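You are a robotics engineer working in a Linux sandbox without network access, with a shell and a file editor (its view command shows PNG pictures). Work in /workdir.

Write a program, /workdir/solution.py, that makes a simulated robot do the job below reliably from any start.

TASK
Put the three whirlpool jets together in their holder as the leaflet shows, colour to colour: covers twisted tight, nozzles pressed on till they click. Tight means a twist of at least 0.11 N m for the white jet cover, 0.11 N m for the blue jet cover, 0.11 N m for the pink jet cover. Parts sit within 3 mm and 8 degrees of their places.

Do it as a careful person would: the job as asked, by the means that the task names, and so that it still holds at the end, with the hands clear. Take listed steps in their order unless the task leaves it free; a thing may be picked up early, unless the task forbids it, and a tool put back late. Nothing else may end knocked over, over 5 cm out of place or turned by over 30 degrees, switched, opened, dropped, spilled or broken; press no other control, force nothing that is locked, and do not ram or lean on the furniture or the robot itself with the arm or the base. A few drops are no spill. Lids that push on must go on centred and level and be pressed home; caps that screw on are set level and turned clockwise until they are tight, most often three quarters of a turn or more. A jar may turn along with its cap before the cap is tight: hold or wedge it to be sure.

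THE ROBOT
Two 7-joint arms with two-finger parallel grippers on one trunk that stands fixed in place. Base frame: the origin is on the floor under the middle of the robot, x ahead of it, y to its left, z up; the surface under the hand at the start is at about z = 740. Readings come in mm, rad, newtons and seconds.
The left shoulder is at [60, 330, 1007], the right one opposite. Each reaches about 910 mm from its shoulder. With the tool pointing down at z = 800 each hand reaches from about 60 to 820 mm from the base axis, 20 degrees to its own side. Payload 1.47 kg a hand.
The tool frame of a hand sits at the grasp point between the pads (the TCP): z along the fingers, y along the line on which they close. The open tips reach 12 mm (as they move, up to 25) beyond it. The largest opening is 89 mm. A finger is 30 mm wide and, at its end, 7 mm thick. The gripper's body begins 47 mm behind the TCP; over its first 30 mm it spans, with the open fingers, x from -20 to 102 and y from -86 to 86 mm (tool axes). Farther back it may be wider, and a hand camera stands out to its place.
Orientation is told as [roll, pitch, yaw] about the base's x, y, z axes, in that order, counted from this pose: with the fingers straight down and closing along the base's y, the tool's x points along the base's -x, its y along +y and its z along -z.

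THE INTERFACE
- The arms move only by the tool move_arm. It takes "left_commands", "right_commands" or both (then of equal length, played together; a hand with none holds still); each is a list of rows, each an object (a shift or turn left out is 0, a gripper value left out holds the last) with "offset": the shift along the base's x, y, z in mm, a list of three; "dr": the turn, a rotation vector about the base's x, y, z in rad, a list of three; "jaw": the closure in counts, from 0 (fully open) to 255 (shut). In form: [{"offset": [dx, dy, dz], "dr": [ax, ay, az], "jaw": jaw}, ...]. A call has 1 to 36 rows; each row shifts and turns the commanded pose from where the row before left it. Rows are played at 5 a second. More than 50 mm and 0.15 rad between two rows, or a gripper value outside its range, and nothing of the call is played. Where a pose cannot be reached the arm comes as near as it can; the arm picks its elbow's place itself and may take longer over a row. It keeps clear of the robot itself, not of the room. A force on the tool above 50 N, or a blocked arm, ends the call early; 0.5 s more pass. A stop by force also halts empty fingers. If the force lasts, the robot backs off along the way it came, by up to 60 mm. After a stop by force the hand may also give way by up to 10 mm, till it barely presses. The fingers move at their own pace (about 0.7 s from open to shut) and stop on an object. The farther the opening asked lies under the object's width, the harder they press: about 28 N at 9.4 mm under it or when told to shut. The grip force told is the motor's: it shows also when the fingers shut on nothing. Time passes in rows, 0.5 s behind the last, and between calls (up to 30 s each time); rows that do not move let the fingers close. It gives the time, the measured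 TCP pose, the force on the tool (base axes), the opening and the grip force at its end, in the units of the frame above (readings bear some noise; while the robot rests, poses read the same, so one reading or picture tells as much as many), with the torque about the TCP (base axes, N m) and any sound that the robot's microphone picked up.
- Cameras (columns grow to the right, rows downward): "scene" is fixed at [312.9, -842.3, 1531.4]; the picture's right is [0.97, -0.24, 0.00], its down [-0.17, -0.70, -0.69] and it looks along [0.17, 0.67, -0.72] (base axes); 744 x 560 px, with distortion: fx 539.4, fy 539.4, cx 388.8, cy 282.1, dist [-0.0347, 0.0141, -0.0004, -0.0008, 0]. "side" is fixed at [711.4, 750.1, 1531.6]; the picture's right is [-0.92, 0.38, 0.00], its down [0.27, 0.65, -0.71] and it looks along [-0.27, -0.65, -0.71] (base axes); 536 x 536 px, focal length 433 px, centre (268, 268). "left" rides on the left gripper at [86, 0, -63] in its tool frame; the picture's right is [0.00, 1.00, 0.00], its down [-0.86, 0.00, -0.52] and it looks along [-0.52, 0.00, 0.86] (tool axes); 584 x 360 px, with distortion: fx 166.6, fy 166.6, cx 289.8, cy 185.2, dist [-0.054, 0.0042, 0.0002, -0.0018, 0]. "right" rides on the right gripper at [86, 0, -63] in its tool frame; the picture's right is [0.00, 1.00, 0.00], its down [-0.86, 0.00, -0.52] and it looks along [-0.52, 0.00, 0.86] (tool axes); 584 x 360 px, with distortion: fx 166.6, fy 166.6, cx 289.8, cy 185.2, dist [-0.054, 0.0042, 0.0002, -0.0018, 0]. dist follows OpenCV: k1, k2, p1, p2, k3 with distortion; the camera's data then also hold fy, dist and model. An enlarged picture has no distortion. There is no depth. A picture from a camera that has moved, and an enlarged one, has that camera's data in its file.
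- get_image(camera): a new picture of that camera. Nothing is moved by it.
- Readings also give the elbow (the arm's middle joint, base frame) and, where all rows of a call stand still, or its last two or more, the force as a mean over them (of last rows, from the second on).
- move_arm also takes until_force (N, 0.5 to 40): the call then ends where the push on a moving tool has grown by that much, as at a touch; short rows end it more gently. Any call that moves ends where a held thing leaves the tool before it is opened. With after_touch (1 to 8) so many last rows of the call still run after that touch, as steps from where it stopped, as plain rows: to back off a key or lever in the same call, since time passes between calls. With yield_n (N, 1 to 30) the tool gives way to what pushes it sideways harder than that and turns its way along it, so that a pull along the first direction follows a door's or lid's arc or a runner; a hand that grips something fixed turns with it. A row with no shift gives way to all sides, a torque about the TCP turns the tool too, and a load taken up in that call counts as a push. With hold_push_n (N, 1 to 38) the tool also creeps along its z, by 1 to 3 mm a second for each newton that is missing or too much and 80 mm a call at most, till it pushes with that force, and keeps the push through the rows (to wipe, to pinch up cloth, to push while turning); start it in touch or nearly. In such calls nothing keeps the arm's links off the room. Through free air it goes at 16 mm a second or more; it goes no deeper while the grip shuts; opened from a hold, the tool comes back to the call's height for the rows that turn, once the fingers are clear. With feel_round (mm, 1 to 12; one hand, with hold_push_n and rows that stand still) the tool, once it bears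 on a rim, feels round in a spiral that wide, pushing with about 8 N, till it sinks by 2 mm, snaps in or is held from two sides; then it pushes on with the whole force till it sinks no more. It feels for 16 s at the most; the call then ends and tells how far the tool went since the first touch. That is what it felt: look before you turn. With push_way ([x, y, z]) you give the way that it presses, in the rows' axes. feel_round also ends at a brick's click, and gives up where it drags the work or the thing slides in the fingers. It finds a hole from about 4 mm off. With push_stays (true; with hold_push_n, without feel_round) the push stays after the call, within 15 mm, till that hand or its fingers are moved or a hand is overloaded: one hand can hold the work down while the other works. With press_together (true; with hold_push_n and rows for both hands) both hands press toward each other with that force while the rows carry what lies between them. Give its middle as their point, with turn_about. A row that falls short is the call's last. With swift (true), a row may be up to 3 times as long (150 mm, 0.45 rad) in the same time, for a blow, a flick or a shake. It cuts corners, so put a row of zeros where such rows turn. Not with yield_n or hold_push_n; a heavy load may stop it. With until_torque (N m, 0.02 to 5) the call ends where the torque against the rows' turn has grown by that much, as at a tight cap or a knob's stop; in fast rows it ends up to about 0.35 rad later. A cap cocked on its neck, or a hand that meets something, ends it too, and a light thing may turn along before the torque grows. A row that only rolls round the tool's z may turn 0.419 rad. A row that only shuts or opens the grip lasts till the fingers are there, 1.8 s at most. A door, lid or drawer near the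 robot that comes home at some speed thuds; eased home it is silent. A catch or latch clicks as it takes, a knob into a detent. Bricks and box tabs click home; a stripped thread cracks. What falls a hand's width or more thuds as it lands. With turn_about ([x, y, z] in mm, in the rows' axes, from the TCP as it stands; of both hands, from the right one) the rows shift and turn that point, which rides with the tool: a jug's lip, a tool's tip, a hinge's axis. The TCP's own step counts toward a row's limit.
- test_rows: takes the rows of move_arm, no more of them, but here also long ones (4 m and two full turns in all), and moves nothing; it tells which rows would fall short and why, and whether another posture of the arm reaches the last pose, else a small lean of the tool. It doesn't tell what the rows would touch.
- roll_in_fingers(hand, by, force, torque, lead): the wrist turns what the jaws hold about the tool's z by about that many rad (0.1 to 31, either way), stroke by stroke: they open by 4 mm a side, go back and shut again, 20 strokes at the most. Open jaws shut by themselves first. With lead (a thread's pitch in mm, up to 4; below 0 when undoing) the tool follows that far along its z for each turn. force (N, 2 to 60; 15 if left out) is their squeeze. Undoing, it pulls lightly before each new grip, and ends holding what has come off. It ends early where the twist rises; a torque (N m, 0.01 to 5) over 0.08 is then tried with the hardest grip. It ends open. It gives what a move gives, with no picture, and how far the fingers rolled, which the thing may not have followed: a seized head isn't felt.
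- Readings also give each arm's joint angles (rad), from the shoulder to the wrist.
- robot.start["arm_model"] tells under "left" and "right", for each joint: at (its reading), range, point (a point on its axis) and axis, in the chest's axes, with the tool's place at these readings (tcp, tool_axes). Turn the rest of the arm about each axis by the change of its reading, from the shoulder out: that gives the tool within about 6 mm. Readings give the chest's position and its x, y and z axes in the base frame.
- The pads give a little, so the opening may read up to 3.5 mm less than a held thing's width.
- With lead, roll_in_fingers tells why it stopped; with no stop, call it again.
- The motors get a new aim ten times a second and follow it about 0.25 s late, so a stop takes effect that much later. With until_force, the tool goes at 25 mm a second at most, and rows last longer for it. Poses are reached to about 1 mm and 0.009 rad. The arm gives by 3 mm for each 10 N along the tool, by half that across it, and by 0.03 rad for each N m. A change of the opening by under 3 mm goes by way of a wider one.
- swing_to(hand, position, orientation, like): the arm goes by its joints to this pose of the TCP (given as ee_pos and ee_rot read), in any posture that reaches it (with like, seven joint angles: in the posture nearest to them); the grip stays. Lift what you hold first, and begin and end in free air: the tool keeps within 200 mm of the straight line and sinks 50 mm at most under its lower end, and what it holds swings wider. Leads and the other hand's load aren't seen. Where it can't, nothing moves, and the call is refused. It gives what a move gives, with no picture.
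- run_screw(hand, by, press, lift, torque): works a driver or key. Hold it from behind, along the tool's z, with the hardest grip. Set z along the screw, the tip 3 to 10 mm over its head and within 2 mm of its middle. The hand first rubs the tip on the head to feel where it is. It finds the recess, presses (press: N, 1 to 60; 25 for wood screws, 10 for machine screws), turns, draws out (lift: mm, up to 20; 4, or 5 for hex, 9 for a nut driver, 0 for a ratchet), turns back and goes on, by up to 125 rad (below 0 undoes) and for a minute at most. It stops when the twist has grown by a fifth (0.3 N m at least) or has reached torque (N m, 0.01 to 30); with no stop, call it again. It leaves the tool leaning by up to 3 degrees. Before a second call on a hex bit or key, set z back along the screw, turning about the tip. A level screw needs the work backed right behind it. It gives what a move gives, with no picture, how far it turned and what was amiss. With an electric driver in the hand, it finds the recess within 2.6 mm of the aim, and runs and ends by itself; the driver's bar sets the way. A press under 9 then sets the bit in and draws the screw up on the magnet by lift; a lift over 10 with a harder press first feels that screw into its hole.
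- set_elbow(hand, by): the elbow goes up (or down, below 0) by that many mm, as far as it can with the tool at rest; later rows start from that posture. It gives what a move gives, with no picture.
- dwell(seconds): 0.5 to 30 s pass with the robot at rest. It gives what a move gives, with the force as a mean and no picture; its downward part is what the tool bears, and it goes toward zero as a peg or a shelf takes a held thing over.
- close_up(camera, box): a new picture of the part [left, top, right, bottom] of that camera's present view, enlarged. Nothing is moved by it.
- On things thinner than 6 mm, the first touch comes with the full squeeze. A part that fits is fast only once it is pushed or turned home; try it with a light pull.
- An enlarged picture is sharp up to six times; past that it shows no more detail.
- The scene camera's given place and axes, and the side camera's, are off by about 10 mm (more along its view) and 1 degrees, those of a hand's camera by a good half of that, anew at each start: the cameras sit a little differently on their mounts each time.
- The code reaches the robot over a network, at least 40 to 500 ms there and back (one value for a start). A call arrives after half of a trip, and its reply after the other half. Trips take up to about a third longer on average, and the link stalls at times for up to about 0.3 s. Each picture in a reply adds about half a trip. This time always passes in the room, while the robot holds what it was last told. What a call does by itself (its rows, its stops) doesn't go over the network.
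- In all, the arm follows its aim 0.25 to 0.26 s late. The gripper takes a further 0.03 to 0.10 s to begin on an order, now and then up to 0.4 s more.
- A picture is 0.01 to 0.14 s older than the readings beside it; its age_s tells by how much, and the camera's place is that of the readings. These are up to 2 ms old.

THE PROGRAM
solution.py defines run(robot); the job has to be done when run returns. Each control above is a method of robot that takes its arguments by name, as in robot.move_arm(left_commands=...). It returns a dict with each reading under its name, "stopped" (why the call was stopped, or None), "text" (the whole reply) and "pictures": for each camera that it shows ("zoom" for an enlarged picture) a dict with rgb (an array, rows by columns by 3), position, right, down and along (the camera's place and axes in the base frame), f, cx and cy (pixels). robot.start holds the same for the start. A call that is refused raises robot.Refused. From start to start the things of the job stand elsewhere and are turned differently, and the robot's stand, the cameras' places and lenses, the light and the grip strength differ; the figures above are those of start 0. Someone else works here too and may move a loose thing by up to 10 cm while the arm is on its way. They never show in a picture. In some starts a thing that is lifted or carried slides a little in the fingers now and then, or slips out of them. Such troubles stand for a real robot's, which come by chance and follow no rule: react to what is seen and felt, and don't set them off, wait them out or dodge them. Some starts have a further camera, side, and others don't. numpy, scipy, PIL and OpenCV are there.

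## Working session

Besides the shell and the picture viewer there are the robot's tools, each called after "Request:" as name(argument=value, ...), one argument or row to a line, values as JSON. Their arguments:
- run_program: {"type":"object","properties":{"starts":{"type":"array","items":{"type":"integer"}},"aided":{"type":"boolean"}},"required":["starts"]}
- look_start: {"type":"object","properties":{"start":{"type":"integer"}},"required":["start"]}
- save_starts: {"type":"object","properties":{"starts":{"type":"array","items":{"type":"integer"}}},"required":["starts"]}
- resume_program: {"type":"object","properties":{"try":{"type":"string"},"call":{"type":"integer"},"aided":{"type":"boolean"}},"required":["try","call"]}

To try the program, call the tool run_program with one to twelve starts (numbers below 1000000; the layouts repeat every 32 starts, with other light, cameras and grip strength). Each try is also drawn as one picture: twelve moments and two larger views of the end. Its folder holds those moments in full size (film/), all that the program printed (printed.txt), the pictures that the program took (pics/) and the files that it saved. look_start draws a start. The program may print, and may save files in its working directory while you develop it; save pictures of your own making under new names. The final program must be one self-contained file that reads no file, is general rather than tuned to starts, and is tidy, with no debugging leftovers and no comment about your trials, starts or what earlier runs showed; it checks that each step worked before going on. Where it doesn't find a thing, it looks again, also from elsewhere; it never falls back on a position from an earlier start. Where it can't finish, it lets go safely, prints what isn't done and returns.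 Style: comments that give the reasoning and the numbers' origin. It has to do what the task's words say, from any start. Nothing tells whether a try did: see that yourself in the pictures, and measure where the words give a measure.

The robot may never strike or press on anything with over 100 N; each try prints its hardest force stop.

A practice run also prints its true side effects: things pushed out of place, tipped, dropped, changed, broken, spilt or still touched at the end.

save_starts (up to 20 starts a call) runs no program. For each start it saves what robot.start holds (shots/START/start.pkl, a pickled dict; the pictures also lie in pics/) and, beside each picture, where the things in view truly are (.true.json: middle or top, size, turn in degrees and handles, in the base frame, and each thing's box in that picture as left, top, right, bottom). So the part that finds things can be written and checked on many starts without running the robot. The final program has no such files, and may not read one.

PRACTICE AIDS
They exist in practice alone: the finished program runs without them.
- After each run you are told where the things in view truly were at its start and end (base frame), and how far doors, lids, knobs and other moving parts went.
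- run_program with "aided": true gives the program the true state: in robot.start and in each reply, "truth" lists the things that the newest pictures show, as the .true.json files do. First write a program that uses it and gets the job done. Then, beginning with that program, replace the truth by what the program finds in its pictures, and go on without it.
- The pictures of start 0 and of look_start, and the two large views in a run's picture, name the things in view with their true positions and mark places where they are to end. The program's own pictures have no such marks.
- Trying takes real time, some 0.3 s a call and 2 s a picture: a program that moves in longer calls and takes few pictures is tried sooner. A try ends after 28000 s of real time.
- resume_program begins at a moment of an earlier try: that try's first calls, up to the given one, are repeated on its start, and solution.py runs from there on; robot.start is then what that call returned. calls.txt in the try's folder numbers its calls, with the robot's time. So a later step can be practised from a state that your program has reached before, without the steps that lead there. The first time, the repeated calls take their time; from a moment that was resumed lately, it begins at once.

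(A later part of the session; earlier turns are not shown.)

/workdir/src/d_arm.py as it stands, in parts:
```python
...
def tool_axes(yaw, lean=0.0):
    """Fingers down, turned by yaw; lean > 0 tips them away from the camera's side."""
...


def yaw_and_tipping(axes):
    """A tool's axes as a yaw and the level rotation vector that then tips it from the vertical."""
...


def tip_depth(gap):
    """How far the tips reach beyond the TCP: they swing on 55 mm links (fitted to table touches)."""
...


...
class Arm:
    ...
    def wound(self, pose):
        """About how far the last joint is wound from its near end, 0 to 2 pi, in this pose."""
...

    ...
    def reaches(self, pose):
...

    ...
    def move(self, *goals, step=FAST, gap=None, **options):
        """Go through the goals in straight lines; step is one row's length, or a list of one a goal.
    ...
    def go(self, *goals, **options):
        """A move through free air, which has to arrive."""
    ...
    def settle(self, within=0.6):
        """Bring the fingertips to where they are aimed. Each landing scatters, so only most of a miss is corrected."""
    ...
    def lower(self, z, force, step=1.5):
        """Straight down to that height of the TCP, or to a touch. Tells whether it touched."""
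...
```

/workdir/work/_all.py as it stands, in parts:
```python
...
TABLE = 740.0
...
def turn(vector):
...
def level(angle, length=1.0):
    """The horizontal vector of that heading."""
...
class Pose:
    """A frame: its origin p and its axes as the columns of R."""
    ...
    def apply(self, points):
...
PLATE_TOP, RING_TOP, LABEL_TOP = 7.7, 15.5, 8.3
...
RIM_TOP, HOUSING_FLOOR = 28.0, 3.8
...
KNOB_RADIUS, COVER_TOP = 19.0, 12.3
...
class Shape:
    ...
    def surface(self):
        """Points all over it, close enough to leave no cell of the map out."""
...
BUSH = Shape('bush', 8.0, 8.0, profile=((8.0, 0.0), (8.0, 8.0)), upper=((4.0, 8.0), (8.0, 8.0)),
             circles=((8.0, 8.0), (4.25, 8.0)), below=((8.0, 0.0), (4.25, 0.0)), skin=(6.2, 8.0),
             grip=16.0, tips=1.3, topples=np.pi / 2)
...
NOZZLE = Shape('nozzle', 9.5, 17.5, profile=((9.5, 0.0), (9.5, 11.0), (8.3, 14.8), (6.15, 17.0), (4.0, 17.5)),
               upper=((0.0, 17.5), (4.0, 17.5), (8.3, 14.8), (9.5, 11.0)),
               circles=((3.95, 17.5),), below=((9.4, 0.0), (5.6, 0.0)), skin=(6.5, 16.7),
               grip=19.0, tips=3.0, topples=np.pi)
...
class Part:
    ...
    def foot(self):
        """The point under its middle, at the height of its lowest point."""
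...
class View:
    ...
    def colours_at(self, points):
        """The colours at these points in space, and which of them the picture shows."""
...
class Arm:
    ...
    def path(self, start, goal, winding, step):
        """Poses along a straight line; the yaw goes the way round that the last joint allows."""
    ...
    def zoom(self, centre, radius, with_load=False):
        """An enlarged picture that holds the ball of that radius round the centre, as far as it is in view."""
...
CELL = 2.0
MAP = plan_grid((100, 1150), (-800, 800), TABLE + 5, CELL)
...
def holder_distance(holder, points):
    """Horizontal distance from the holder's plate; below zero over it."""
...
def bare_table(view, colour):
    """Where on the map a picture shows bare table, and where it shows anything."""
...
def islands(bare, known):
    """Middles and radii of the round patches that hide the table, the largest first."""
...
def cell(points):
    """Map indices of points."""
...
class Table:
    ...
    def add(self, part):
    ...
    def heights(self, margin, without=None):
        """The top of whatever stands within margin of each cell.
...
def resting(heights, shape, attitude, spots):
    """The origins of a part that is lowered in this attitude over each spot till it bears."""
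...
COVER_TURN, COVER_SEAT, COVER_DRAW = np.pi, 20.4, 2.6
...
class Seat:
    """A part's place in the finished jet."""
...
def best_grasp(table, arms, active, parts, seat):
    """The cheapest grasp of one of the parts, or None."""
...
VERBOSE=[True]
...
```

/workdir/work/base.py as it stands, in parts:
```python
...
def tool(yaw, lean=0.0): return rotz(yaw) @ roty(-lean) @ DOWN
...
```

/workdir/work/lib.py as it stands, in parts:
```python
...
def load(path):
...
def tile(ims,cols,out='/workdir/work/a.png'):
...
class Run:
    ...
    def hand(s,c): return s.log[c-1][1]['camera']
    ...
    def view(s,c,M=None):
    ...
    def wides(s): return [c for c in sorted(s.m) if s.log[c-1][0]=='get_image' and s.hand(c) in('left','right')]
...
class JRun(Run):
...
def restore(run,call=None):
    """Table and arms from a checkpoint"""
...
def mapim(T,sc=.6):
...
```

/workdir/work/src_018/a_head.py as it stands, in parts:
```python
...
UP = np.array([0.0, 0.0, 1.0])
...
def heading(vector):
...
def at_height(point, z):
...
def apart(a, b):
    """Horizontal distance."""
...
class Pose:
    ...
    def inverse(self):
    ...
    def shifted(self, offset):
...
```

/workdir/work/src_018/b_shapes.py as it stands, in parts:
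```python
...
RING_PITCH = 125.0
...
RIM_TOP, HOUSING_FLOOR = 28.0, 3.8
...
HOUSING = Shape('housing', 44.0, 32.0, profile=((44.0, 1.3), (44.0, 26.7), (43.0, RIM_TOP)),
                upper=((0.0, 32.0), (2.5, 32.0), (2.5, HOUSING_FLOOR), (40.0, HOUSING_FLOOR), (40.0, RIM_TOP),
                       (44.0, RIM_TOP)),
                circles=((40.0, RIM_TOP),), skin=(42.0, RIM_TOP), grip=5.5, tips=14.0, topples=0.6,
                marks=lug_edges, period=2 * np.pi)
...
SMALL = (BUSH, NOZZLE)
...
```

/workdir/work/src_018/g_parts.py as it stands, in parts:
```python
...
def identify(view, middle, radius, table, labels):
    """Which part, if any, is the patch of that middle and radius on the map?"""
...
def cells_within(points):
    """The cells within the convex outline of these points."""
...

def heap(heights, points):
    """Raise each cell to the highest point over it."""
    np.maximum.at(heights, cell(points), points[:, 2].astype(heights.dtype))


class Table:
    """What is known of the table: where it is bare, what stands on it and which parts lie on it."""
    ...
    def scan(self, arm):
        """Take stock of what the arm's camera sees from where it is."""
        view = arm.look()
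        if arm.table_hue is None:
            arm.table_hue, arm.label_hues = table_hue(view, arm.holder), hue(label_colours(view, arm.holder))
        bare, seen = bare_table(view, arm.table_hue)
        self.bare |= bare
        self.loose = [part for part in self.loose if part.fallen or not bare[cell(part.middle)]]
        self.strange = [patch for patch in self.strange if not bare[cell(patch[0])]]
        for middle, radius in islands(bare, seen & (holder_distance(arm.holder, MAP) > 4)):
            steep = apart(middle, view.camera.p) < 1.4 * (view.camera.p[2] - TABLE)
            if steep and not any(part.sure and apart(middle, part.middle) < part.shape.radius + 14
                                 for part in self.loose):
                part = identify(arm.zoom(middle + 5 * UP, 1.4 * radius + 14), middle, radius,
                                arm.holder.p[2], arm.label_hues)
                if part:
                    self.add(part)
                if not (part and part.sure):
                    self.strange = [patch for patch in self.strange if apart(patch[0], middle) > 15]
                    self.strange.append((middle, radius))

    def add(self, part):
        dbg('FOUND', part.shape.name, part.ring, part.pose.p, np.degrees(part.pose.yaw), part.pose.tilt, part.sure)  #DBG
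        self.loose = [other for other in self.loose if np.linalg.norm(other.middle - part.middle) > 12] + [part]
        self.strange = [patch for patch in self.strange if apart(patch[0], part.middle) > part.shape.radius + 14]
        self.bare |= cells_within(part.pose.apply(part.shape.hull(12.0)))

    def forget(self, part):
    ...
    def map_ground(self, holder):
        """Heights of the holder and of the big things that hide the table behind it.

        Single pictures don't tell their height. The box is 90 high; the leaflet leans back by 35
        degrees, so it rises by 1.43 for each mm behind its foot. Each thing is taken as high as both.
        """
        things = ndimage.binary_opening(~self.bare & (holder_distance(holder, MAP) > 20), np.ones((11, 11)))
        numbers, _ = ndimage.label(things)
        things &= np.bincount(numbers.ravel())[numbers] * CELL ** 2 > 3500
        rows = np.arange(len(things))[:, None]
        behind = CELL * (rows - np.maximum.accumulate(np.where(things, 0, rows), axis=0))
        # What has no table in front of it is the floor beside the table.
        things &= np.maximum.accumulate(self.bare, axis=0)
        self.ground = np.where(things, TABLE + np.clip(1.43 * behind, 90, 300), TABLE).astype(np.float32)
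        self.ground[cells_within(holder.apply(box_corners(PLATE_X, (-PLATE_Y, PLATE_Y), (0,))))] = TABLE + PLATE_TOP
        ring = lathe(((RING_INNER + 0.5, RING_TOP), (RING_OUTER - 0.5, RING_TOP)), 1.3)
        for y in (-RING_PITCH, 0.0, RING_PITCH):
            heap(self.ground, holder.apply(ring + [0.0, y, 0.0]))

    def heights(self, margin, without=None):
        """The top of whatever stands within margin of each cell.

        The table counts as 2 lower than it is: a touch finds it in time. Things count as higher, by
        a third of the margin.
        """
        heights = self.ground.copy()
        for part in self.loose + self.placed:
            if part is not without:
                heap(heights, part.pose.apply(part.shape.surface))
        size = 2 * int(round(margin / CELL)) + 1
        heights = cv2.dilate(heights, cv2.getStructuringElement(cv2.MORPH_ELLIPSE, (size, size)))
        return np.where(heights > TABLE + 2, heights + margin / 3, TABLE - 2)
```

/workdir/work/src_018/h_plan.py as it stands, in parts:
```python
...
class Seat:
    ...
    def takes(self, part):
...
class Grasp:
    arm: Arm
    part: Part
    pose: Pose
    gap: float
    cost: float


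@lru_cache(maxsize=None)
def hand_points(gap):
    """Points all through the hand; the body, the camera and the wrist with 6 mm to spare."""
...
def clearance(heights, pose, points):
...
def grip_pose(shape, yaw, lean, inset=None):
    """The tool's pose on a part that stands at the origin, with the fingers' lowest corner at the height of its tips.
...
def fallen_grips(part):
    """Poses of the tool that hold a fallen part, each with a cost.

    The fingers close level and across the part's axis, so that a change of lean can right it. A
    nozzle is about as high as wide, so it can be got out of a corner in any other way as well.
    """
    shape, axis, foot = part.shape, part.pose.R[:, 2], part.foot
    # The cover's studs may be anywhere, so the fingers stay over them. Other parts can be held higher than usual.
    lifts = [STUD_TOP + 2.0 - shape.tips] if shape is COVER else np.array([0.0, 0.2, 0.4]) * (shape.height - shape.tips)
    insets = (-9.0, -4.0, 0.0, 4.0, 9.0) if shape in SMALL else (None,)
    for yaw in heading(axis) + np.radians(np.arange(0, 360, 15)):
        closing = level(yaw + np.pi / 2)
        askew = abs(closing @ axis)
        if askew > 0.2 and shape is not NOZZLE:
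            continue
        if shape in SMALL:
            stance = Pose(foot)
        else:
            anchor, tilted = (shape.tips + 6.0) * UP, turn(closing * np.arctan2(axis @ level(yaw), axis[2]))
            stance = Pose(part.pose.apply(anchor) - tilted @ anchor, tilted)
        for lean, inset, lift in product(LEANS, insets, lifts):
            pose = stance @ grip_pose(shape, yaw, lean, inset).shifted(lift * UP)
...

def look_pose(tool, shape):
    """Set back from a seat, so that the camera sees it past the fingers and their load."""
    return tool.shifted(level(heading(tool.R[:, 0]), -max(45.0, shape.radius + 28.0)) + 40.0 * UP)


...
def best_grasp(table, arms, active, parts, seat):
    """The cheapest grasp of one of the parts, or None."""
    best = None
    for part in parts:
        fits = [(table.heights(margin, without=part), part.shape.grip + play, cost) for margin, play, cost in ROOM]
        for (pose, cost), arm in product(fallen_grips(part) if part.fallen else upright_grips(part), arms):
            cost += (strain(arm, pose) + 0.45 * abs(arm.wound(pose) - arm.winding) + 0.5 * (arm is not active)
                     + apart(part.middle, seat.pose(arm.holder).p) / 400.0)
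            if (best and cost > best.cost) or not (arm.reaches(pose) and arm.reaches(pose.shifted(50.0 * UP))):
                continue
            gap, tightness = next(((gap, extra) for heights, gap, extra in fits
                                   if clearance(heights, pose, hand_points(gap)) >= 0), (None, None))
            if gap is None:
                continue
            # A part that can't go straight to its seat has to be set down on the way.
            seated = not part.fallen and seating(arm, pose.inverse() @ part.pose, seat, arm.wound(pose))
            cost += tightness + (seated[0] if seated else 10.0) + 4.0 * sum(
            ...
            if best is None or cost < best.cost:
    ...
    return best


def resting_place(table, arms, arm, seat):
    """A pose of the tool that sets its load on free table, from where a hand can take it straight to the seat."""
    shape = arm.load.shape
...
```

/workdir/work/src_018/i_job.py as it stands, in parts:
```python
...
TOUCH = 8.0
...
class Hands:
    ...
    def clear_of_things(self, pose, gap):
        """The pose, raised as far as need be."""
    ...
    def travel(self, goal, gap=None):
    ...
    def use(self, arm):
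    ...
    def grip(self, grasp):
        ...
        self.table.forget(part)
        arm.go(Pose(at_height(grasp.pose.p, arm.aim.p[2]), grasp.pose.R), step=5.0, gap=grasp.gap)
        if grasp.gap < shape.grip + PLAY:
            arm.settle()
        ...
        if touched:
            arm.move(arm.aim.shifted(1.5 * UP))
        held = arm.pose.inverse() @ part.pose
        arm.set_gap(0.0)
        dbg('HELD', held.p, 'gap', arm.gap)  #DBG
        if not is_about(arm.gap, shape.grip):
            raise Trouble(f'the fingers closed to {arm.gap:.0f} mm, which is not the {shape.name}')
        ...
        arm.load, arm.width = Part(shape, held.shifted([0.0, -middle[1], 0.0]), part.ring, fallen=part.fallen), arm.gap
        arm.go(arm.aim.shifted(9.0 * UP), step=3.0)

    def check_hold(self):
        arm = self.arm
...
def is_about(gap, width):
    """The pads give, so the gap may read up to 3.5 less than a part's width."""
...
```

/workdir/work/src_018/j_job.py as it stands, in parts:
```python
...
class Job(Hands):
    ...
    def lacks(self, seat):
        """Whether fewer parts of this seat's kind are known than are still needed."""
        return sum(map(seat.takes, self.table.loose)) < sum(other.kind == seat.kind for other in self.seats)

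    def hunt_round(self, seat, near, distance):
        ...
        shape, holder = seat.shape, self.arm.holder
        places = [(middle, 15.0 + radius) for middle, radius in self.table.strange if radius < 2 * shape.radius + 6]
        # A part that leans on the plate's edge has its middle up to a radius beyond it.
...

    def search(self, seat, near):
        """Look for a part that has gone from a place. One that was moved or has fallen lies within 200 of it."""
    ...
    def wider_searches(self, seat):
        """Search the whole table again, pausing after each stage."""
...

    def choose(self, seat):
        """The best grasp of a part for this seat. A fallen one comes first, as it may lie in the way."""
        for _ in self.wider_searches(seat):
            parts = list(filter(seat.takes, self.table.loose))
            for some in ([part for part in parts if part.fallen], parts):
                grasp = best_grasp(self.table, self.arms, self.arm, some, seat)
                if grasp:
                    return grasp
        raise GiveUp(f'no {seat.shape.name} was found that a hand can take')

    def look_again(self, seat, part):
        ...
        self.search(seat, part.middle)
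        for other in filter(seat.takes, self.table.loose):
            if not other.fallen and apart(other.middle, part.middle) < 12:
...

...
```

```bash
cd /workdir; cat > work/t26.py <<'E'
import sys; sys.path.insert(0,'/workdir/work')
from lib import *
import _all
_all.VERBOSE[0]=False
from multiprocessing import Pool
CASES={'bush':(BUSH,253),'nozzle':(NOZZLE,771)}
def sample(name,n,seed):
    shape,cp=CASES[name]; T,link=restore('018_start40',cp); H=link.arms[0].holder; rng=np.random.default_rng(seed); hs=np.maximum(T.heights(0.),TABLE); out=[]
    while len(out)<n:
        q=np.array([rng.uniform(-88,70),rng.uniform(-70,135),0]); A=np.eye(3) if rng.random()<.4 else turn(level(rng.uniform(0,7),np.pi/2))
        o=resting(hs,shape,A,H.apply(q)[None])[0]; p=Part(shape,Pose(o,A),fallen=True); z=p.foot[2]-H.p[2]
        if np.abs(z-np.array([0,PLATE_TOP,PLATE_TOP+HOUSING_FLOOR,PLATE_TOP+COVER_SEAT+COVER_TOP])).min()<2.2 and abs(hs[cell(p.middle)]-p.foot[2])<3:
            d=np.hypot(q[0],abs((q[1]+62.5)%125-62.5))
            if d<72 or abs(q[0])<45: out.append((name,o,A,q,z))
    return out
ST={}
def one(s):
    name,o,A,q,z=s; shape,cp=CASES[name]
    if name not in ST: ST[name]=restore('018_start40',cp)
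    T,link=ST[name]; T.loose=[]; p=Part(shape,Pose(o,A),None if shape is BUSH else 1,fallen=True); T.add(p); t0=time.time()
    g=best_grasp(T,link.arms,link.arms[0],[p],Seat(shape,1,1 if shape is NOZZLE else 0))
    return name,q,A,z,g and g.cost,g and g.gap-shape.grip,time.time()-t0
if __name__=='__main__':
    S=sample('bush',int(sys.argv[1]),1)+sample('nozzle',int(sys.argv[1]),2)
    with Pool(2) as p: Rs=p.map(one,S,chunksize=4)
    pickle.dump(Rs,open('/workdir/work/nog.pkl','wb')); ims=[]
    for name in CASES:
        im=np.full((560,680,3),255,np.uint8); px=lambda q:(int(440-q[1]*3),int(260-q[0]*3))
        for y in(0,125,-125):
            for r in (40,44,51): cv2.circle(im,px([0,y]),r*3,(150,150,150),1)
        for n,q,A,z,c,play,t in Rs:
            if n!=name: continue
            col=(255,0,0) if c is None else (255,160,0) if play<10 else (0,170,0); ax=A[:,2]
            cv2.circle(im,px(q),4,col,-1)
            if ax[2]<.5: cv2.line(im,px(q-4*ax),px(q+4*ax),col,2)
        ims.append(im)
    tile(ims,2); print('mean time',np.mean([r[-1] for r in Rs]),max(r[-1] for r in Rs))
E
time python3 work/t26.py 200
```

```text
mean time 1.6929500222206115 3.3121185302734375
real	5m43.492s
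user	11m15.568s
sys	0m0.394s
```

View /workdir/work/a.png

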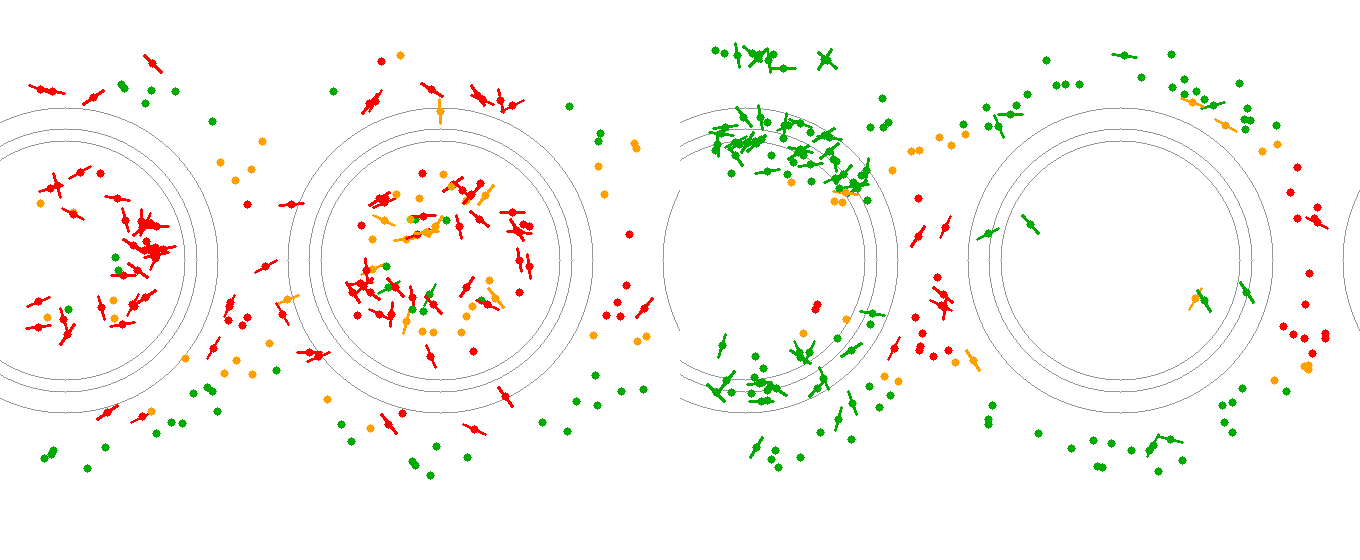

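```bash
cd /workdir; python3 - <<'E'
def sub(f,a,b,n=1):
    s=open(f).read(); assert s.count(a)==n,(f,a,s.count(a)); open(f,'w').write(s.replace(a,b))
f='src/h_plan.py'
sub(f,'''    gap: float
    cost: float
''','''    gap: float
    cost: float = 0.0
    # The fingers come down this far short of the pose, and then slide into it.
    slide: np.ndarray = field(default_factory=lambda: np.zeros(3))
''')
sub(f,'''    The fingers close level and across the part's axis, so that a change of lean can right it. A
    nozzle is about as high as wide, so it can be got out of a corner in any other way as well.
''','''    The fingers close level and across the part's axis, so that a change of lean can right it. A
    small part can be got out of a corner in any other way as well.
''')
sub(f,"if askew > 0.2 and shape is not NOZZLE:","if askew > 0.2 and shape not in SMALL:")
sub(f,'''def look_pose(tool, shape):''','''def least_width(part, tool):
    """How far the fingers may close on a part. One that lies askew to them can turn its flat ends to the pads."""
    return part.shape.height if abs(tool.R[:, 1] @ part.pose.R[:, 2]) > 0.5 else part.shape.grip


def look_pose(tool, shape):''')
sub(f,'''            if gap is None:
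                continue
''','''            # Nothing else may lie between the fingers as they close.
            if gap is None or clearance(fits[-1][0], pose, hand_points(least_width(part, pose))) < 0:
                continue
''')
sub(f,'''def resting_place(table''','''def wall_grasp(table, arms, part):
    """A grasp of a bush that lies against the inside of a housing's wall, or None.

    The fingers close along the wall. Opened to 21, their corners touch it when the TCP is 21 from
    the pin; so they come down 6 nearer to the pin.
    """
    for housing in table.placed:
        if part.shape is BUSH and housing.shape is HOUSING and 18.0 < apart(housing.middle, part.middle) < 38.0:
            outward = heading(part.middle - housing.middle)
            floor = housing.pose.p + level(outward, 21.0) + HOUSING_FLOOR * UP
            for arm, yaw in product(arms, (outward, outward + np.pi)):
                pose = grip_pose(BUSH, yaw, 0.0).shifted(floor)
                if least_width(part, pose) < BUSH.grip:
                    # Closing so far, they have to pass over a bush that may be on the pin.
                    pose = pose.shifted(BUSH.height * UP)
                if arm.reaches(pose) and arm.reaches(pose.shifted(50.0 * UP)):
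                    return Grasp(arm, part, pose, 21.0, slide=level(outward, 6.0))
    return None


def is_wedged(holder, part):
    """Whether a small part lies where two jets are too close together for the fingers to get round it."""
    x, y, z = holder.inverse().apply(part.middle)
    return part.shape in SMALL and abs(x) < 34.0 and abs(abs(y) - RING_PITCH / 2) < 17.0 and z < PLATE_TOP + RIM_TOP


def resting_place(table''')
f='src/i_job.py'
sub(f,'''        arm.go(Pose(at_height(grasp.pose.p, arm.aim.p[2]), grasp.pose.R), step=5.0, gap=grasp.gap)
''','''        arm.go(Pose(at_height(grasp.pose.p - grasp.slide, arm.aim.p[2]), grasp.pose.R), step=5.0, gap=grasp.gap)
''')
sub(f,'''            arm.move(arm.aim.shifted(1.5 * UP))
        held =''','''            arm.move(arm.aim.shifted(1.5 * UP))
        if grasp.slide.any():
            arm.move(arm.aim.shifted(grasp.slide), step=1.0, until_force=TOUCH / 2)
        held =''')
sub(f,"if not is_about(arm.gap, shape.grip):","if not is_about(arm.gap, np.clip(arm.gap, least_width(part, grasp.pose), shape.grip)):")
sub(f,'''        arm.go(arm.aim.shifted(9.0 * UP), step=3.0)

    def check_hold''','''        arm.go(arm.aim.shifted(9.0 * UP - grasp.slide / 3), step=3.0)

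    def push_out(self, part):
        """Push a part out from between two jets. Shut, the fingers are 27 thick; the covers leave 29."""
        x, y, _ = self.arm.holder.inverse().apply(part.middle)
        for arm, yaw in product(sorted(self.arms, key=lambda other: other is not self.arm), (0.0, np.pi)):
            # From 32 before the narrowest place, till the part is 50 past it, with the tips 3 over the plate.
            start, end = (arm.holder @ Pose(np.array([np.copysign(1.0, x) * along, np.copysign(RING_PITCH / 2, y),
                                                      PLATE_TOP + 3.0 + tip_depth(0.0)]), tool_axes(yaw))
                          for along in (-32.0, 25.0))
            if arm.reaches(start) and arm.reaches(end) and abs(arm.wound(start) - arm.wound(end)) < 1:
                break
        else:
            return
        self.use(arm)
        over = self.clear_of_things(start, 0.0)
        self.travel(over, 0.0)
        arm.go(over, step=5.0)
        arm.settle()
        self.table.forget(part)
        if not arm.lower(start.p[2], TOUCH, step=3.0):
            arm.settle()
            arm.move(end, step=3.0, until_force=1.5 * TOUCH)
            arm.move(start, step=5.0, until_force=1.5 * TOUCH)
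        arm.go(Pose(at_height(arm.aim.p, over.p[2]), over.R), step=5.0)

    def check_hold''')
f='src/j_job.py'
sub(f,'''    def choose(self, seat):
        """The best grasp of a part for this seat. A fallen one comes first, as it may lie in the way."""
        for _ in self.wider_searches(seat):
            parts = list(filter(seat.takes, self.table.loose))
            for some in ([part for part in parts if part.fallen], parts):
                grasp = best_grasp(self.table, self.arms, self.arm, some, seat)
                if grasp:
                    return grasp
''','''    def parts_for(self, seat):
        return [part for part in self.table.loose if seat.takes(part)]

    def grasps(self, seat):
        """Grasps of the parts for this seat, or None for each that has none. A fallen one comes first, as it may lie in the way."""
        for part in self.parts_for(seat):
            if part.fallen:
                yield best_grasp(self.table, self.arms, self.arm, [part], seat)
                yield wall_grasp(self.table, self.arms, part)
        yield best_grasp(self.table, self.arms, self.arm, [part for part in self.parts_for(seat) if not part.fallen], seat)

    def choose(self, seat):
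        """A grasp of a part for this seat."""
        for _ in self.wider_searches(seat):
            for part in self.parts_for(seat):
                if is_wedged(self.arm.holder, part):
                    self.push_out(part)
                    self.search(seat, part.middle)
            for grasp in filter(None, self.grasps(seat)):
                return grasp
''')
sub(f,"return sum(map(seat.takes, self.table.loose)) < sum(","return len(self.parts_for(seat)) < sum(")
sub(f,"for other in filter(seat.takes, self.table.loose):","for other in self.parts_for(seat):")
f='work/t26.py'
sub(f,"    return name,q,A,z,g and g.cost,g and g.gap-shape.grip,time.time()-t0","    if not g: g=wall_grasp(T,link.arms,p)\n    if is_wedged(link.arms[0].holder,p): return name,q,A,z,0,-1,0\n    return name,q,A,z,g and g.cost,g and g.gap-shape.grip,time.time()-t0")
sub(f,"(255,160,0) if play<10","(0,0,255) if play<0 else (200,0,200) if play<6 else (255,160,0) if play<10")
E
time python3 work/t26.py 200
```

```text
mean time 1.9414701962471008 4.070926666259766
real	7m39.151s
user	15m3.302s
sys	0m0.482s
```

View /workdir/work/a.png

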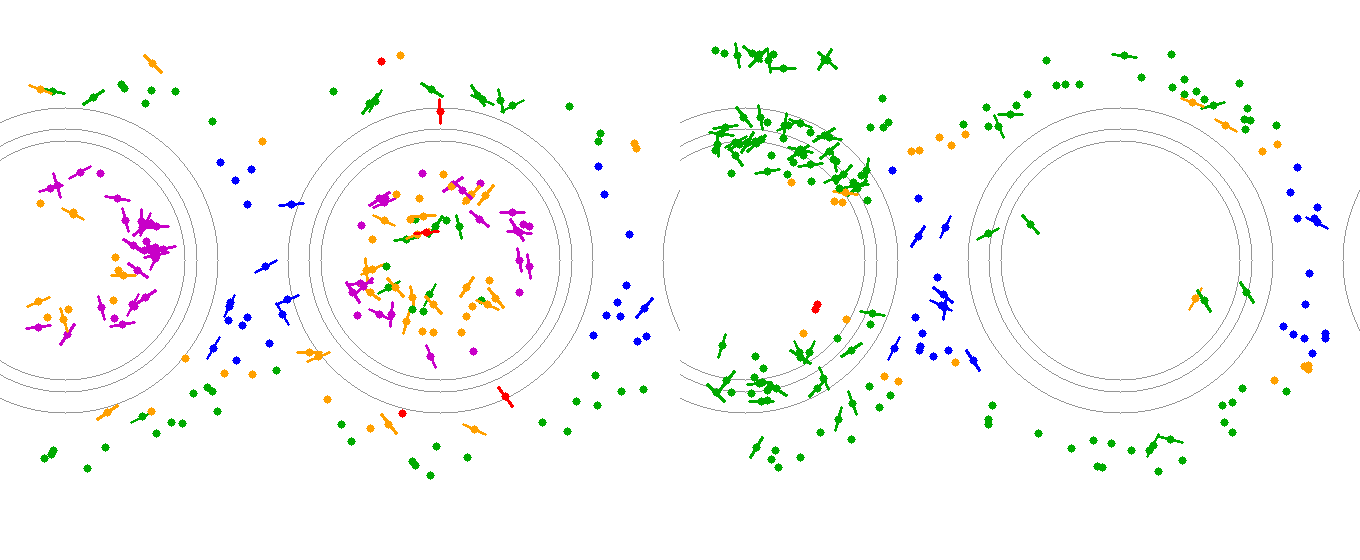

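```bash
cd /workdir; sed -i 's/18.0 < apart(housing.middle, part.middle) < 38.0/8.0 < apart(housing.middle, part.middle) < 38.0/' src/h_plan.py; cat > work/t27.py <<'E'
import sys; sys.path.insert(0,'/workdir/work')
from lib import *
import _all
run=sys.argv[1]; R=JRun(run); T,link=restore(run); ims=[]; tgt=np.array([float(sys.argv[2]),float(sys.argv[3]),745])
W=[c for c in R.wides() if c>int(sys.argv[4])]
W=sorted(W,key=lambda c:apart(R.view(c).camera.p,tgt))[:6]
for c in W:
    v=R.view(c); arm=[a for a in link.arms if a.name==R.hand(c)][0]; bare,seen=bare_table(v,arm.table_hue)
    col,_=v.colours_at(MAP); im=(255*(col/255.)**.7).astype(np.uint8); im[~seen]//=3
    m=np.dstack([seen&~bare]*3).astype(np.uint8)*200
    for mid,r in islands(bare,seen&(holder_distance(arm.holder,MAP)>4)): cv2.circle(m,tuple(int(x) for x in cell(mid)[::-1]),int(r/2)+2,(255,0,0),1)
    i,j=cell(tgt); sl=np.s_[i-60:i+50,j-90:j+90]
    ims.append(cv2.resize(np.vstack([im[sl][::-1,::-1],m[sl][::-1,::-1]]),None,fx=2,fy=2,interpolation=0)); print(c,v.camera.p.round())
tile(ims,3)
E
tail -3 runs/018_start37/printed.txt | cut -c1-200; grep "=====" runs/018_start37/debug.txt | tail -2; python3 - <<'E'
import pickle,json,glob
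print(glob.glob('/workdir/runs/018_start37/*.json'),glob.glob('/workdir/runs/018_start37/*.txt'))
E
grep "test drop" runs/018_start37/printed.txt | tail -2
```

```text
1390 s: test drop.
2082 s: giving up, as no nozzle was found that a hand can take.
Not done: nozzle of jet 1, nozzle of jet 2, nozzle of jet 2
===== nozzle 0 1 704
===== nozzle 0 -1 790
[] ['/workdir/runs/018_start37/calls.txt', '/workdir/runs/018_start37/debug.txt', '/workdir/runs/018_start37/printed.txt']
test drop nozzle [666.  31. 739.]
1390 s: test drop.
```

```bash
cd /workdir; python3 work/t27.py 018_start37 830 30 790
```

```text
844 [607. -91. 980.]
816 [608. 179. 977.]
986 [538. -35. 977.]
965 [539. 122. 975.]
823 [ 459. -101. 1000.]
792 [458. 186. 997.]
```

View /workdir/work/a.png

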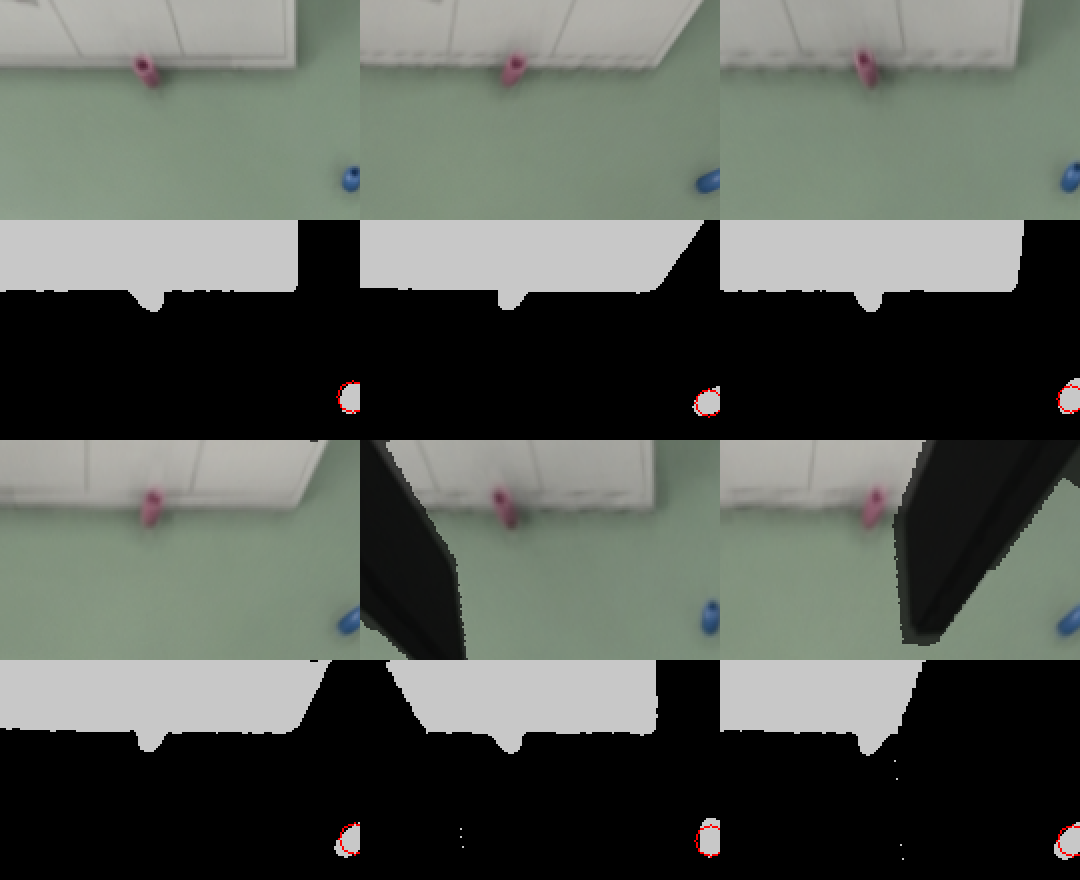

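```bash
cd /workdir; python3 - <<'E'
def sub(f,a,b,n=1):
    s=open(f).read(); assert s.count(a)==n,(f,a,s.count(a)); open(f,'w').write(s.replace(a,b))
f='src/g_parts.py'
s=open(f).read(); a=s.index("        for middle, radius in islands(bare, seen &"); b=s.index("    def add(self, part):")
s=s[:a]+'''        seen &= holder_distance(arm.holder, MAP) > 4
        eye = view.camera.p
        # Beyond 55 degrees from the vertical, too little of a part's top shows to tell what it is.
        steep = np.hypot(MAP[..., 0] - eye[0], MAP[..., 1] - eye[1]) < 1.4 * (eye[2] - TABLE)
        for middle, radius in islands(bare, seen):
            if steep[cell(middle)] and not self.hidden_from(eye)[cell(middle)]:
                self.note_strange(middle, radius)
                part = identify(arm.zoom(middle + 5 * UP, 1.4 * radius + 14), middle, radius,
                                arm.holder.p[2], arm.label_hues)
                if part:
                    self.add(part)
        # A small part that has rolled against something is only a bump on that thing's patch.
        bulk = cv2.morphologyEx((seen & ~bare).astype(np.uint8), cv2.MORPH_OPEN, disc(20.0))
        explained = cv2.dilate(bulk | self.hidden_from(eye), disc(CELL)).view(bool)
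        for middle, radius in islands(bare, seen & ~explained):
            if steep[cell(middle)]:
                self.note_strange(middle, radius)

    def hidden_from(self, eye):
        """The cells of the map that the well-known parts hide from there."""
        hidden = np.zeros(MAP.shape[:2], bool)
        for part in self.loose + self.placed:
            if part.sure:
                rays = part.pose.apply(part.shape.surface[::5]) - eye
                hidden |= cells_within(eye + rays * (MAP[0, 0, 2] - eye[2]) / rays[:, 2:])
        return hidden

    def note_strange(self, middle, radius):
        self.strange = [patch for patch in self.strange if apart(patch[0], middle) > 15] + [(middle, radius)]

'''+s[b:]
open(f,'w').write(s)
sub(f,'''        self.strange = [patch for patch in self.strange if apart(patch[0], part.middle) > part.shape.radius + 14]
''','''        if part.sure:
            self.strange = [patch for patch in self.strange if apart(patch[0], part.middle) > part.shape.radius + 4]
''')
sub(f,'''        size = 2 * int(round(margin / CELL)) + 1
        heights = cv2.dilate(heights, cv2.getStructuringElement(cv2.MORPH_ELLIPSE, (size, size)))
''','''        heights = cv2.dilate(heights, disc(margin))
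''')
sub(f,'''def heap(heights''','''def disc(radius):
    size = 2 * int(round(radius / CELL)) + 1
    return cv2.getStructuringElement(cv2.MORPH_ELLIPSE, (size, size))


def heap(heights''')
E
cat > work/t28.py <<'E'
# replay wide pictures through Table.scan with known parts from the checkpoint; no zooms
import sys; sys.path.insert(0,'/workdir/work')
from lib import *
import _all
ims=[]
for run,lo,hi in (('018_start37',790,900),('018_start40',0,86),('018_start39',0,90)):
    R=JRun(run); cps=sorted(int(f.split('cp_')[1][:-4]) for f in glob.glob(R.dir+'/cp_*.pkl')); T,link=restore(run,None if lo else cps[0]); nz=[0]
    def ident(*a): nz[0]+=1
    _all.identify=ident; t0=time.time(); W=[c for c in R.wides() if lo<c<hi][:13]; n1=[]
    for c in W:
        arm=[a for a in link.arms if a.name==R.hand(c)][0]; arm.look=lambda:R.view(c); arm.zoom=lambda *a:None
        T.scan(arm); n1.append(len(T.strange))
    print(run,len(W),'zooms',nz,n1,'%.1fs'%(time.time()-t0),[(int(m[0]),int(m[1]),int(r)) for m,r in T.strange])
    im=np.ascontiguousarray(mapim(T,1.)[::-1,::-1])
    for m,r in T.strange: cv2.circle(im,tuple(int(x) for x in cell(m)[::-1]),int(r/2)+3,(255,255,255),2)
    ims.append(cv2.resize(im[::-1,::-1].copy(),None,fx=.6,fy=.6,interpolation=cv2.INTER_AREA))
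tile(ims,3)
E
python3 work/t28.py
```

```text
018_start37 12 zooms [16] [5, 6, 3, 4, 4, 9, 10, 13, 14, 15, 15, 15] 3.2s [(216, 134, 20), (222, 530, 16), (228, 386, 8), (230, 596, 9), (558, 480, 14), (610, 464, 11), (640, 480, 6), (634, 508, 5), (218, -88, 19), (228, -146, 12), (232, -174, 8), (404, 220, 5), (226, -318, 11), (626, -564, 6), (842, 54, 5)]
018_start40 11 zooms [14] [3, 1, 1, 1, 1, 2, 5, 15, 19, 21, 22] 3.4s [(178, 428, 8), (610, 506, 12), (440, 298, 8), (326, 270, 10), (178, 210, 10), (364, 222, 8), (160, -32, 6), (178, 156, 6), (178, 244, 6), (178, 40, 6), (178, 140, 6), (178, 174, 6), (180, 20, 6), (178, -56, 5), (178, 88, 5), (464, -564, 9), (486, -570, 14), (182, -448, 7), (420, -562, 5), (682, -570, 12), (602, -562, 5), (954, -372, 39)]
018_start39 12 zooms [11] [0, 1, 5, 6, 6, 6, 7, 13, 13, 15, 16, 16] 3.7s [(154, -40, 11), (508, 522, 14), (174, 384, 8), (176, 406, 7), (178, 362, 6), (670, 516, 14), (412, 102, 7), (174, -572, 16), (176, -522, 14), (178, -496, 12), (180, -472, 10), (180, -446, 8), (184, -426, 6), (178, -674, 16), (554, -716, 6), (952, -524, 38)]
```

```bash
cd /workdir; python3 - <<'E'
def sub(f,a,b,n=1):
    s=open(f).read(); assert s.count(a)==n,(f,a,s.count(a)); open(f,'w').write(s.replace(a,b))
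f='src/g_parts.py'
sub(f,'''        bulk = cv2.morphologyEx((seen & ~bare).astype(np.uint8), cv2.MORPH_OPEN, disc(20.0))
        explained = cv2.dilate(bulk | self.hidden_from(eye), disc(CELL)).view(bool)
        for middle, radius in islands(bare, seen & ~explained):
''','''        bulk = cv2.morphologyEx((seen & ~bare).astype(np.uint8), cv2.MORPH_OPEN, disc(24.0)).view(bool)
        for middle, radius in islands(bare, seen & ~bulk & ~self.hidden_from(eye)):
''')
sub(f,'''    def add(self, part):''','''    def strange_patches(self):
        """Those that have table all round or under them; the others are bits of the floor beside it."""
        table = cv2.morphologyEx(self.bare.astype(np.uint8), cv2.MORPH_CLOSE, disc(56.0))
        table = cv2.erode(table, disc(4.0))
        return [(middle, radius) for middle, radius in self.strange if table[cell(middle)]]

    def add(self, part):''')
sub('src/j_job.py',"for middle, radius in self.table.strange if radius < 2 * shape.radius + 6]","for middle, radius in self.table.strange_patches()\n                  if radius < 2 * shape.radius + 6]")
sub('work/t28.py',"for m,r in T.strange])","for m,r in T.strange_patches()])")
sub('work/t28.py',"for m,r in T.strange: cv2","for m,r in T.strange_patches(): cv2")
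E
python3 work/t28.py
```

```text
018_start37 12 zooms [16] [4, 6, 3, 4, 4, 9, 10, 13, 15, 16, 16, 16] 3.4s [(218, 96, 19), (558, 480, 14), (610, 464, 11), (640, 480, 6), (632, 510, 5), (404, 220, 5), (844, 54, 7)]
018_start40 11 zooms [14] [3, 1, 1, 1, 1, 2, 5, 16, 20, 22, 23] 3.7s [(612, 506, 14), (440, 298, 8), (326, 270, 10), (176, 198, 10), (364, 222, 8), (176, 262, 8), (176, 242, 8), (178, 160, 8), (408, 236, 6), (178, 40, 6), (178, 140, 6), (180, 20, 6), (178, -56, 5), (178, 88, 5), (182, -450, 8), (954, -372, 39)]
018_start39 12 zooms [11] [0, 0, 3, 4, 4, 4, 5, 11, 11, 13, 14, 14] 3.9s [(174, 384, 8), (410, 96, 5), (180, -446, 8), (184, -426, 6), (184, -464, 6), (952, -524, 38)]
```

```bash
cd /workdir; cat > work/t29.py <<'E'
import sys; sys.path.insert(0,'/workdir/work')
from lib import *
T,link=restore('018_start37'); H=link.arms[0].holder
print('foot',[ (y,MAP[330+np.argmax(T.ground[330:,cell([0,y])[1]]>760),0,0]) for y in (-100,0,54,100,200)])
for x in (835,840,843,846,849):
  for A in (np.eye(3),turn([np.pi/2,0,0])):
    hs=np.maximum(T.heights(0.),TABLE); o=resting(hs,NOZZLE,A,np.array([[x,54,0.]]))[0]
    p=Part(NOZZLE,Pose(o,A),0,fallen=True); g=best_grasp(T,link.arms,link.arms[0],[p],Seat(NOZZLE,0,1))
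    print(x,o.round(),g and (round(g.cost,1),g.gap,np.round(np.hstack(yaw_and_tipping(g.pose.R)),2),g.arm.name))
E
python3 work/t29.py; python3 - <<'E'
import json,glob
for f in sorted(glob.glob('/workdir/shots/*/pics/000_scene.true.json'))[:16]:
    T=json.load(open(f))['things']; print(f.split('/')[3],[(t['name'][:8],t.get('centre'),t.get('size')) for t in T if not any(k in t['name'] for k in('housing','bush','impeller','cover','nozzle'))][:3], max(t['centre'][0] for t in T if any(k in t['name'] for k in('housing','bush','impeller','cover','nozzle'))))
E
```

```text
foot [(-100, np.float64(1076.0)), (0, np.float64(860.0)), (54, np.float64(860.0)), (100, np.float64(860.0)), (200, np.float64(862.0))]
835 [835.  54. 740.] (np.float64(22.1), 33.0, array([-3.14, -0.  , -0.8 ,  0.  ]), 'left')
835 [835.  63. 748.] (np.float64(47.4), 26.0, array([-3.67, -0.33, -0.56,  0.  ]), 'left')
840 [840.  54. 740.] (np.float64(34.2), 26.0, array([-3.14, -0.  , -0.8 ,  0.  ]), 'left')
840 [840.  63. 748.] None
843 [843.  54. 740.] None
843 [843.  63. 748.] None
846 [846.  54. 740.] None
846 [846.  63. 748.] None
849 [849.  54. 740.] None
849 [849.  63. 748.] None
0 [] 846.0
1 [] 829.0
10 [] 782.0
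11 [] 765.0
12 [] 819.0
13 [] 842.0
14 [] 800.0
15 [] 761.0
2 [] 862.0
3 [] 761.0
4 [] 782.0
5 [] 807.0
6 [] 762.0
7 [] 766.0
8 [] 802.0
9 [] 849.0
```

```bash
cd /workdir; python3 - <<'E'
def sub(f,a,b,n=1):
    s=open(f).read(); assert s.count(a)==n,(f,a,s.count(a)); open(f,'w').write(s.replace(a,b))
f='src/g_parts.py'
sub(f,'''        Single pictures don't tell their height. The box is 90 high; the leaflet leans back by 35
        degrees, so it rises by 1.43 for each mm behind its foot. Each thing is taken as high as both.
''','''        Single pictures don't tell their height. The leaflet leans back by 35 degrees, so it rises by
        1.43 for each mm behind its foot. What is narrower may be the box, so it is taken as 90 high at least.
''')
sub(f,'''        self.ground = np.where(things, TABLE + np.clip(1.43 * behind, 90, 300), TABLE).astype(np.float32)
''','''        leaflet = ndimage.binary_opening(things & (behind < 16), np.ones((1, int(300 / CELL))))
        leaflet = ndimage.binary_dilation(leaflet, np.ones((51, 1)))
        heights = np.clip(1.43 * (behind - CELL), np.where(leaflet, 0, 90), 300)
        self.ground = (TABLE + things * heights).astype(np.float32)
''')
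E
cat > work/t30.py <<'E'
import sys; sys.path.insert(0,'/workdir/work')
from lib import *
ims=[]
for d in sorted(glob.glob('/workdir/runs/01[68]_start*')):
    if glob.glob(d+'/cp_*.pkl') and os.path.exists(d+'/log.pkl'):
        run=d.split('/')[-1]; cps=sorted(int(f.split('cp_')[1][:-4]) for f in glob.glob(d+'/cp_*.pkl')); T,link=restore(run,cps[0]); ims.append(mapim(T,.42))
tile(ims[:16],4)
E
python3 work/t30.py && python3 work/t29.py | head -11
```

```text
foot [(-100, np.float64(1076.0)), (0, np.float64(874.0)), (54, np.float64(874.0)), (100, np.float64(874.0)), (200, np.float64(876.0))]
835 [835.  54. 740.] (np.float64(19.2), 33.0, array([-3.4 , -0.17, -0.63,  0.  ]), 'left')
835 [835.  63. 748.] (np.float64(31.5), 33.0, array([-3.93, -0.57, -0.57,  0.  ]), 'left')
840 [840.  54. 740.] (np.float64(19.4), 33.0, array([-3.4 , -0.17, -0.63,  0.  ]), 'left')
840 [840.  63. 748.] (np.float64(33.6), 33.0, array([-3.93, -0.57, -0.57,  0.  ]), 'left')
843 [843.  54. 740.] (np.float64(20.2), 33.0, array([-3.4 , -0.21, -0.77,  0.  ]), 'left')
843 [843.  63. 748.] (np.float64(34.9), 33.0, array([-3.93, -0.57, -0.57,  0.  ]), 'left')
846 [846.  54. 740.] (np.float64(20.4), 33.0, array([-3.14, -0.  , -0.8 ,  0.  ]), 'left')
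846 [846.  63. 748.] (np.float64(36.5), 33.0, array([-3.67, -0.4 , -0.69,  0.  ]), 'left')
849 [849.  54. 740.] (np.float64(20.5), 33.0, array([-3.14, -0.  , -0.8 ,  0.  ]), 'left')
849 [849.  63. 748.] (np.float64(37.1), 33.0, array([-3.4 , -0.21, -0.77,  0.  ]), 'left')
```

View /workdir/work/a.png

```text
The path /workdir/work/a.png does not exist. Please provide a valid path.
```

```bash
cd /workdir; python3 work/t30.py
```

```text
(no output)
```

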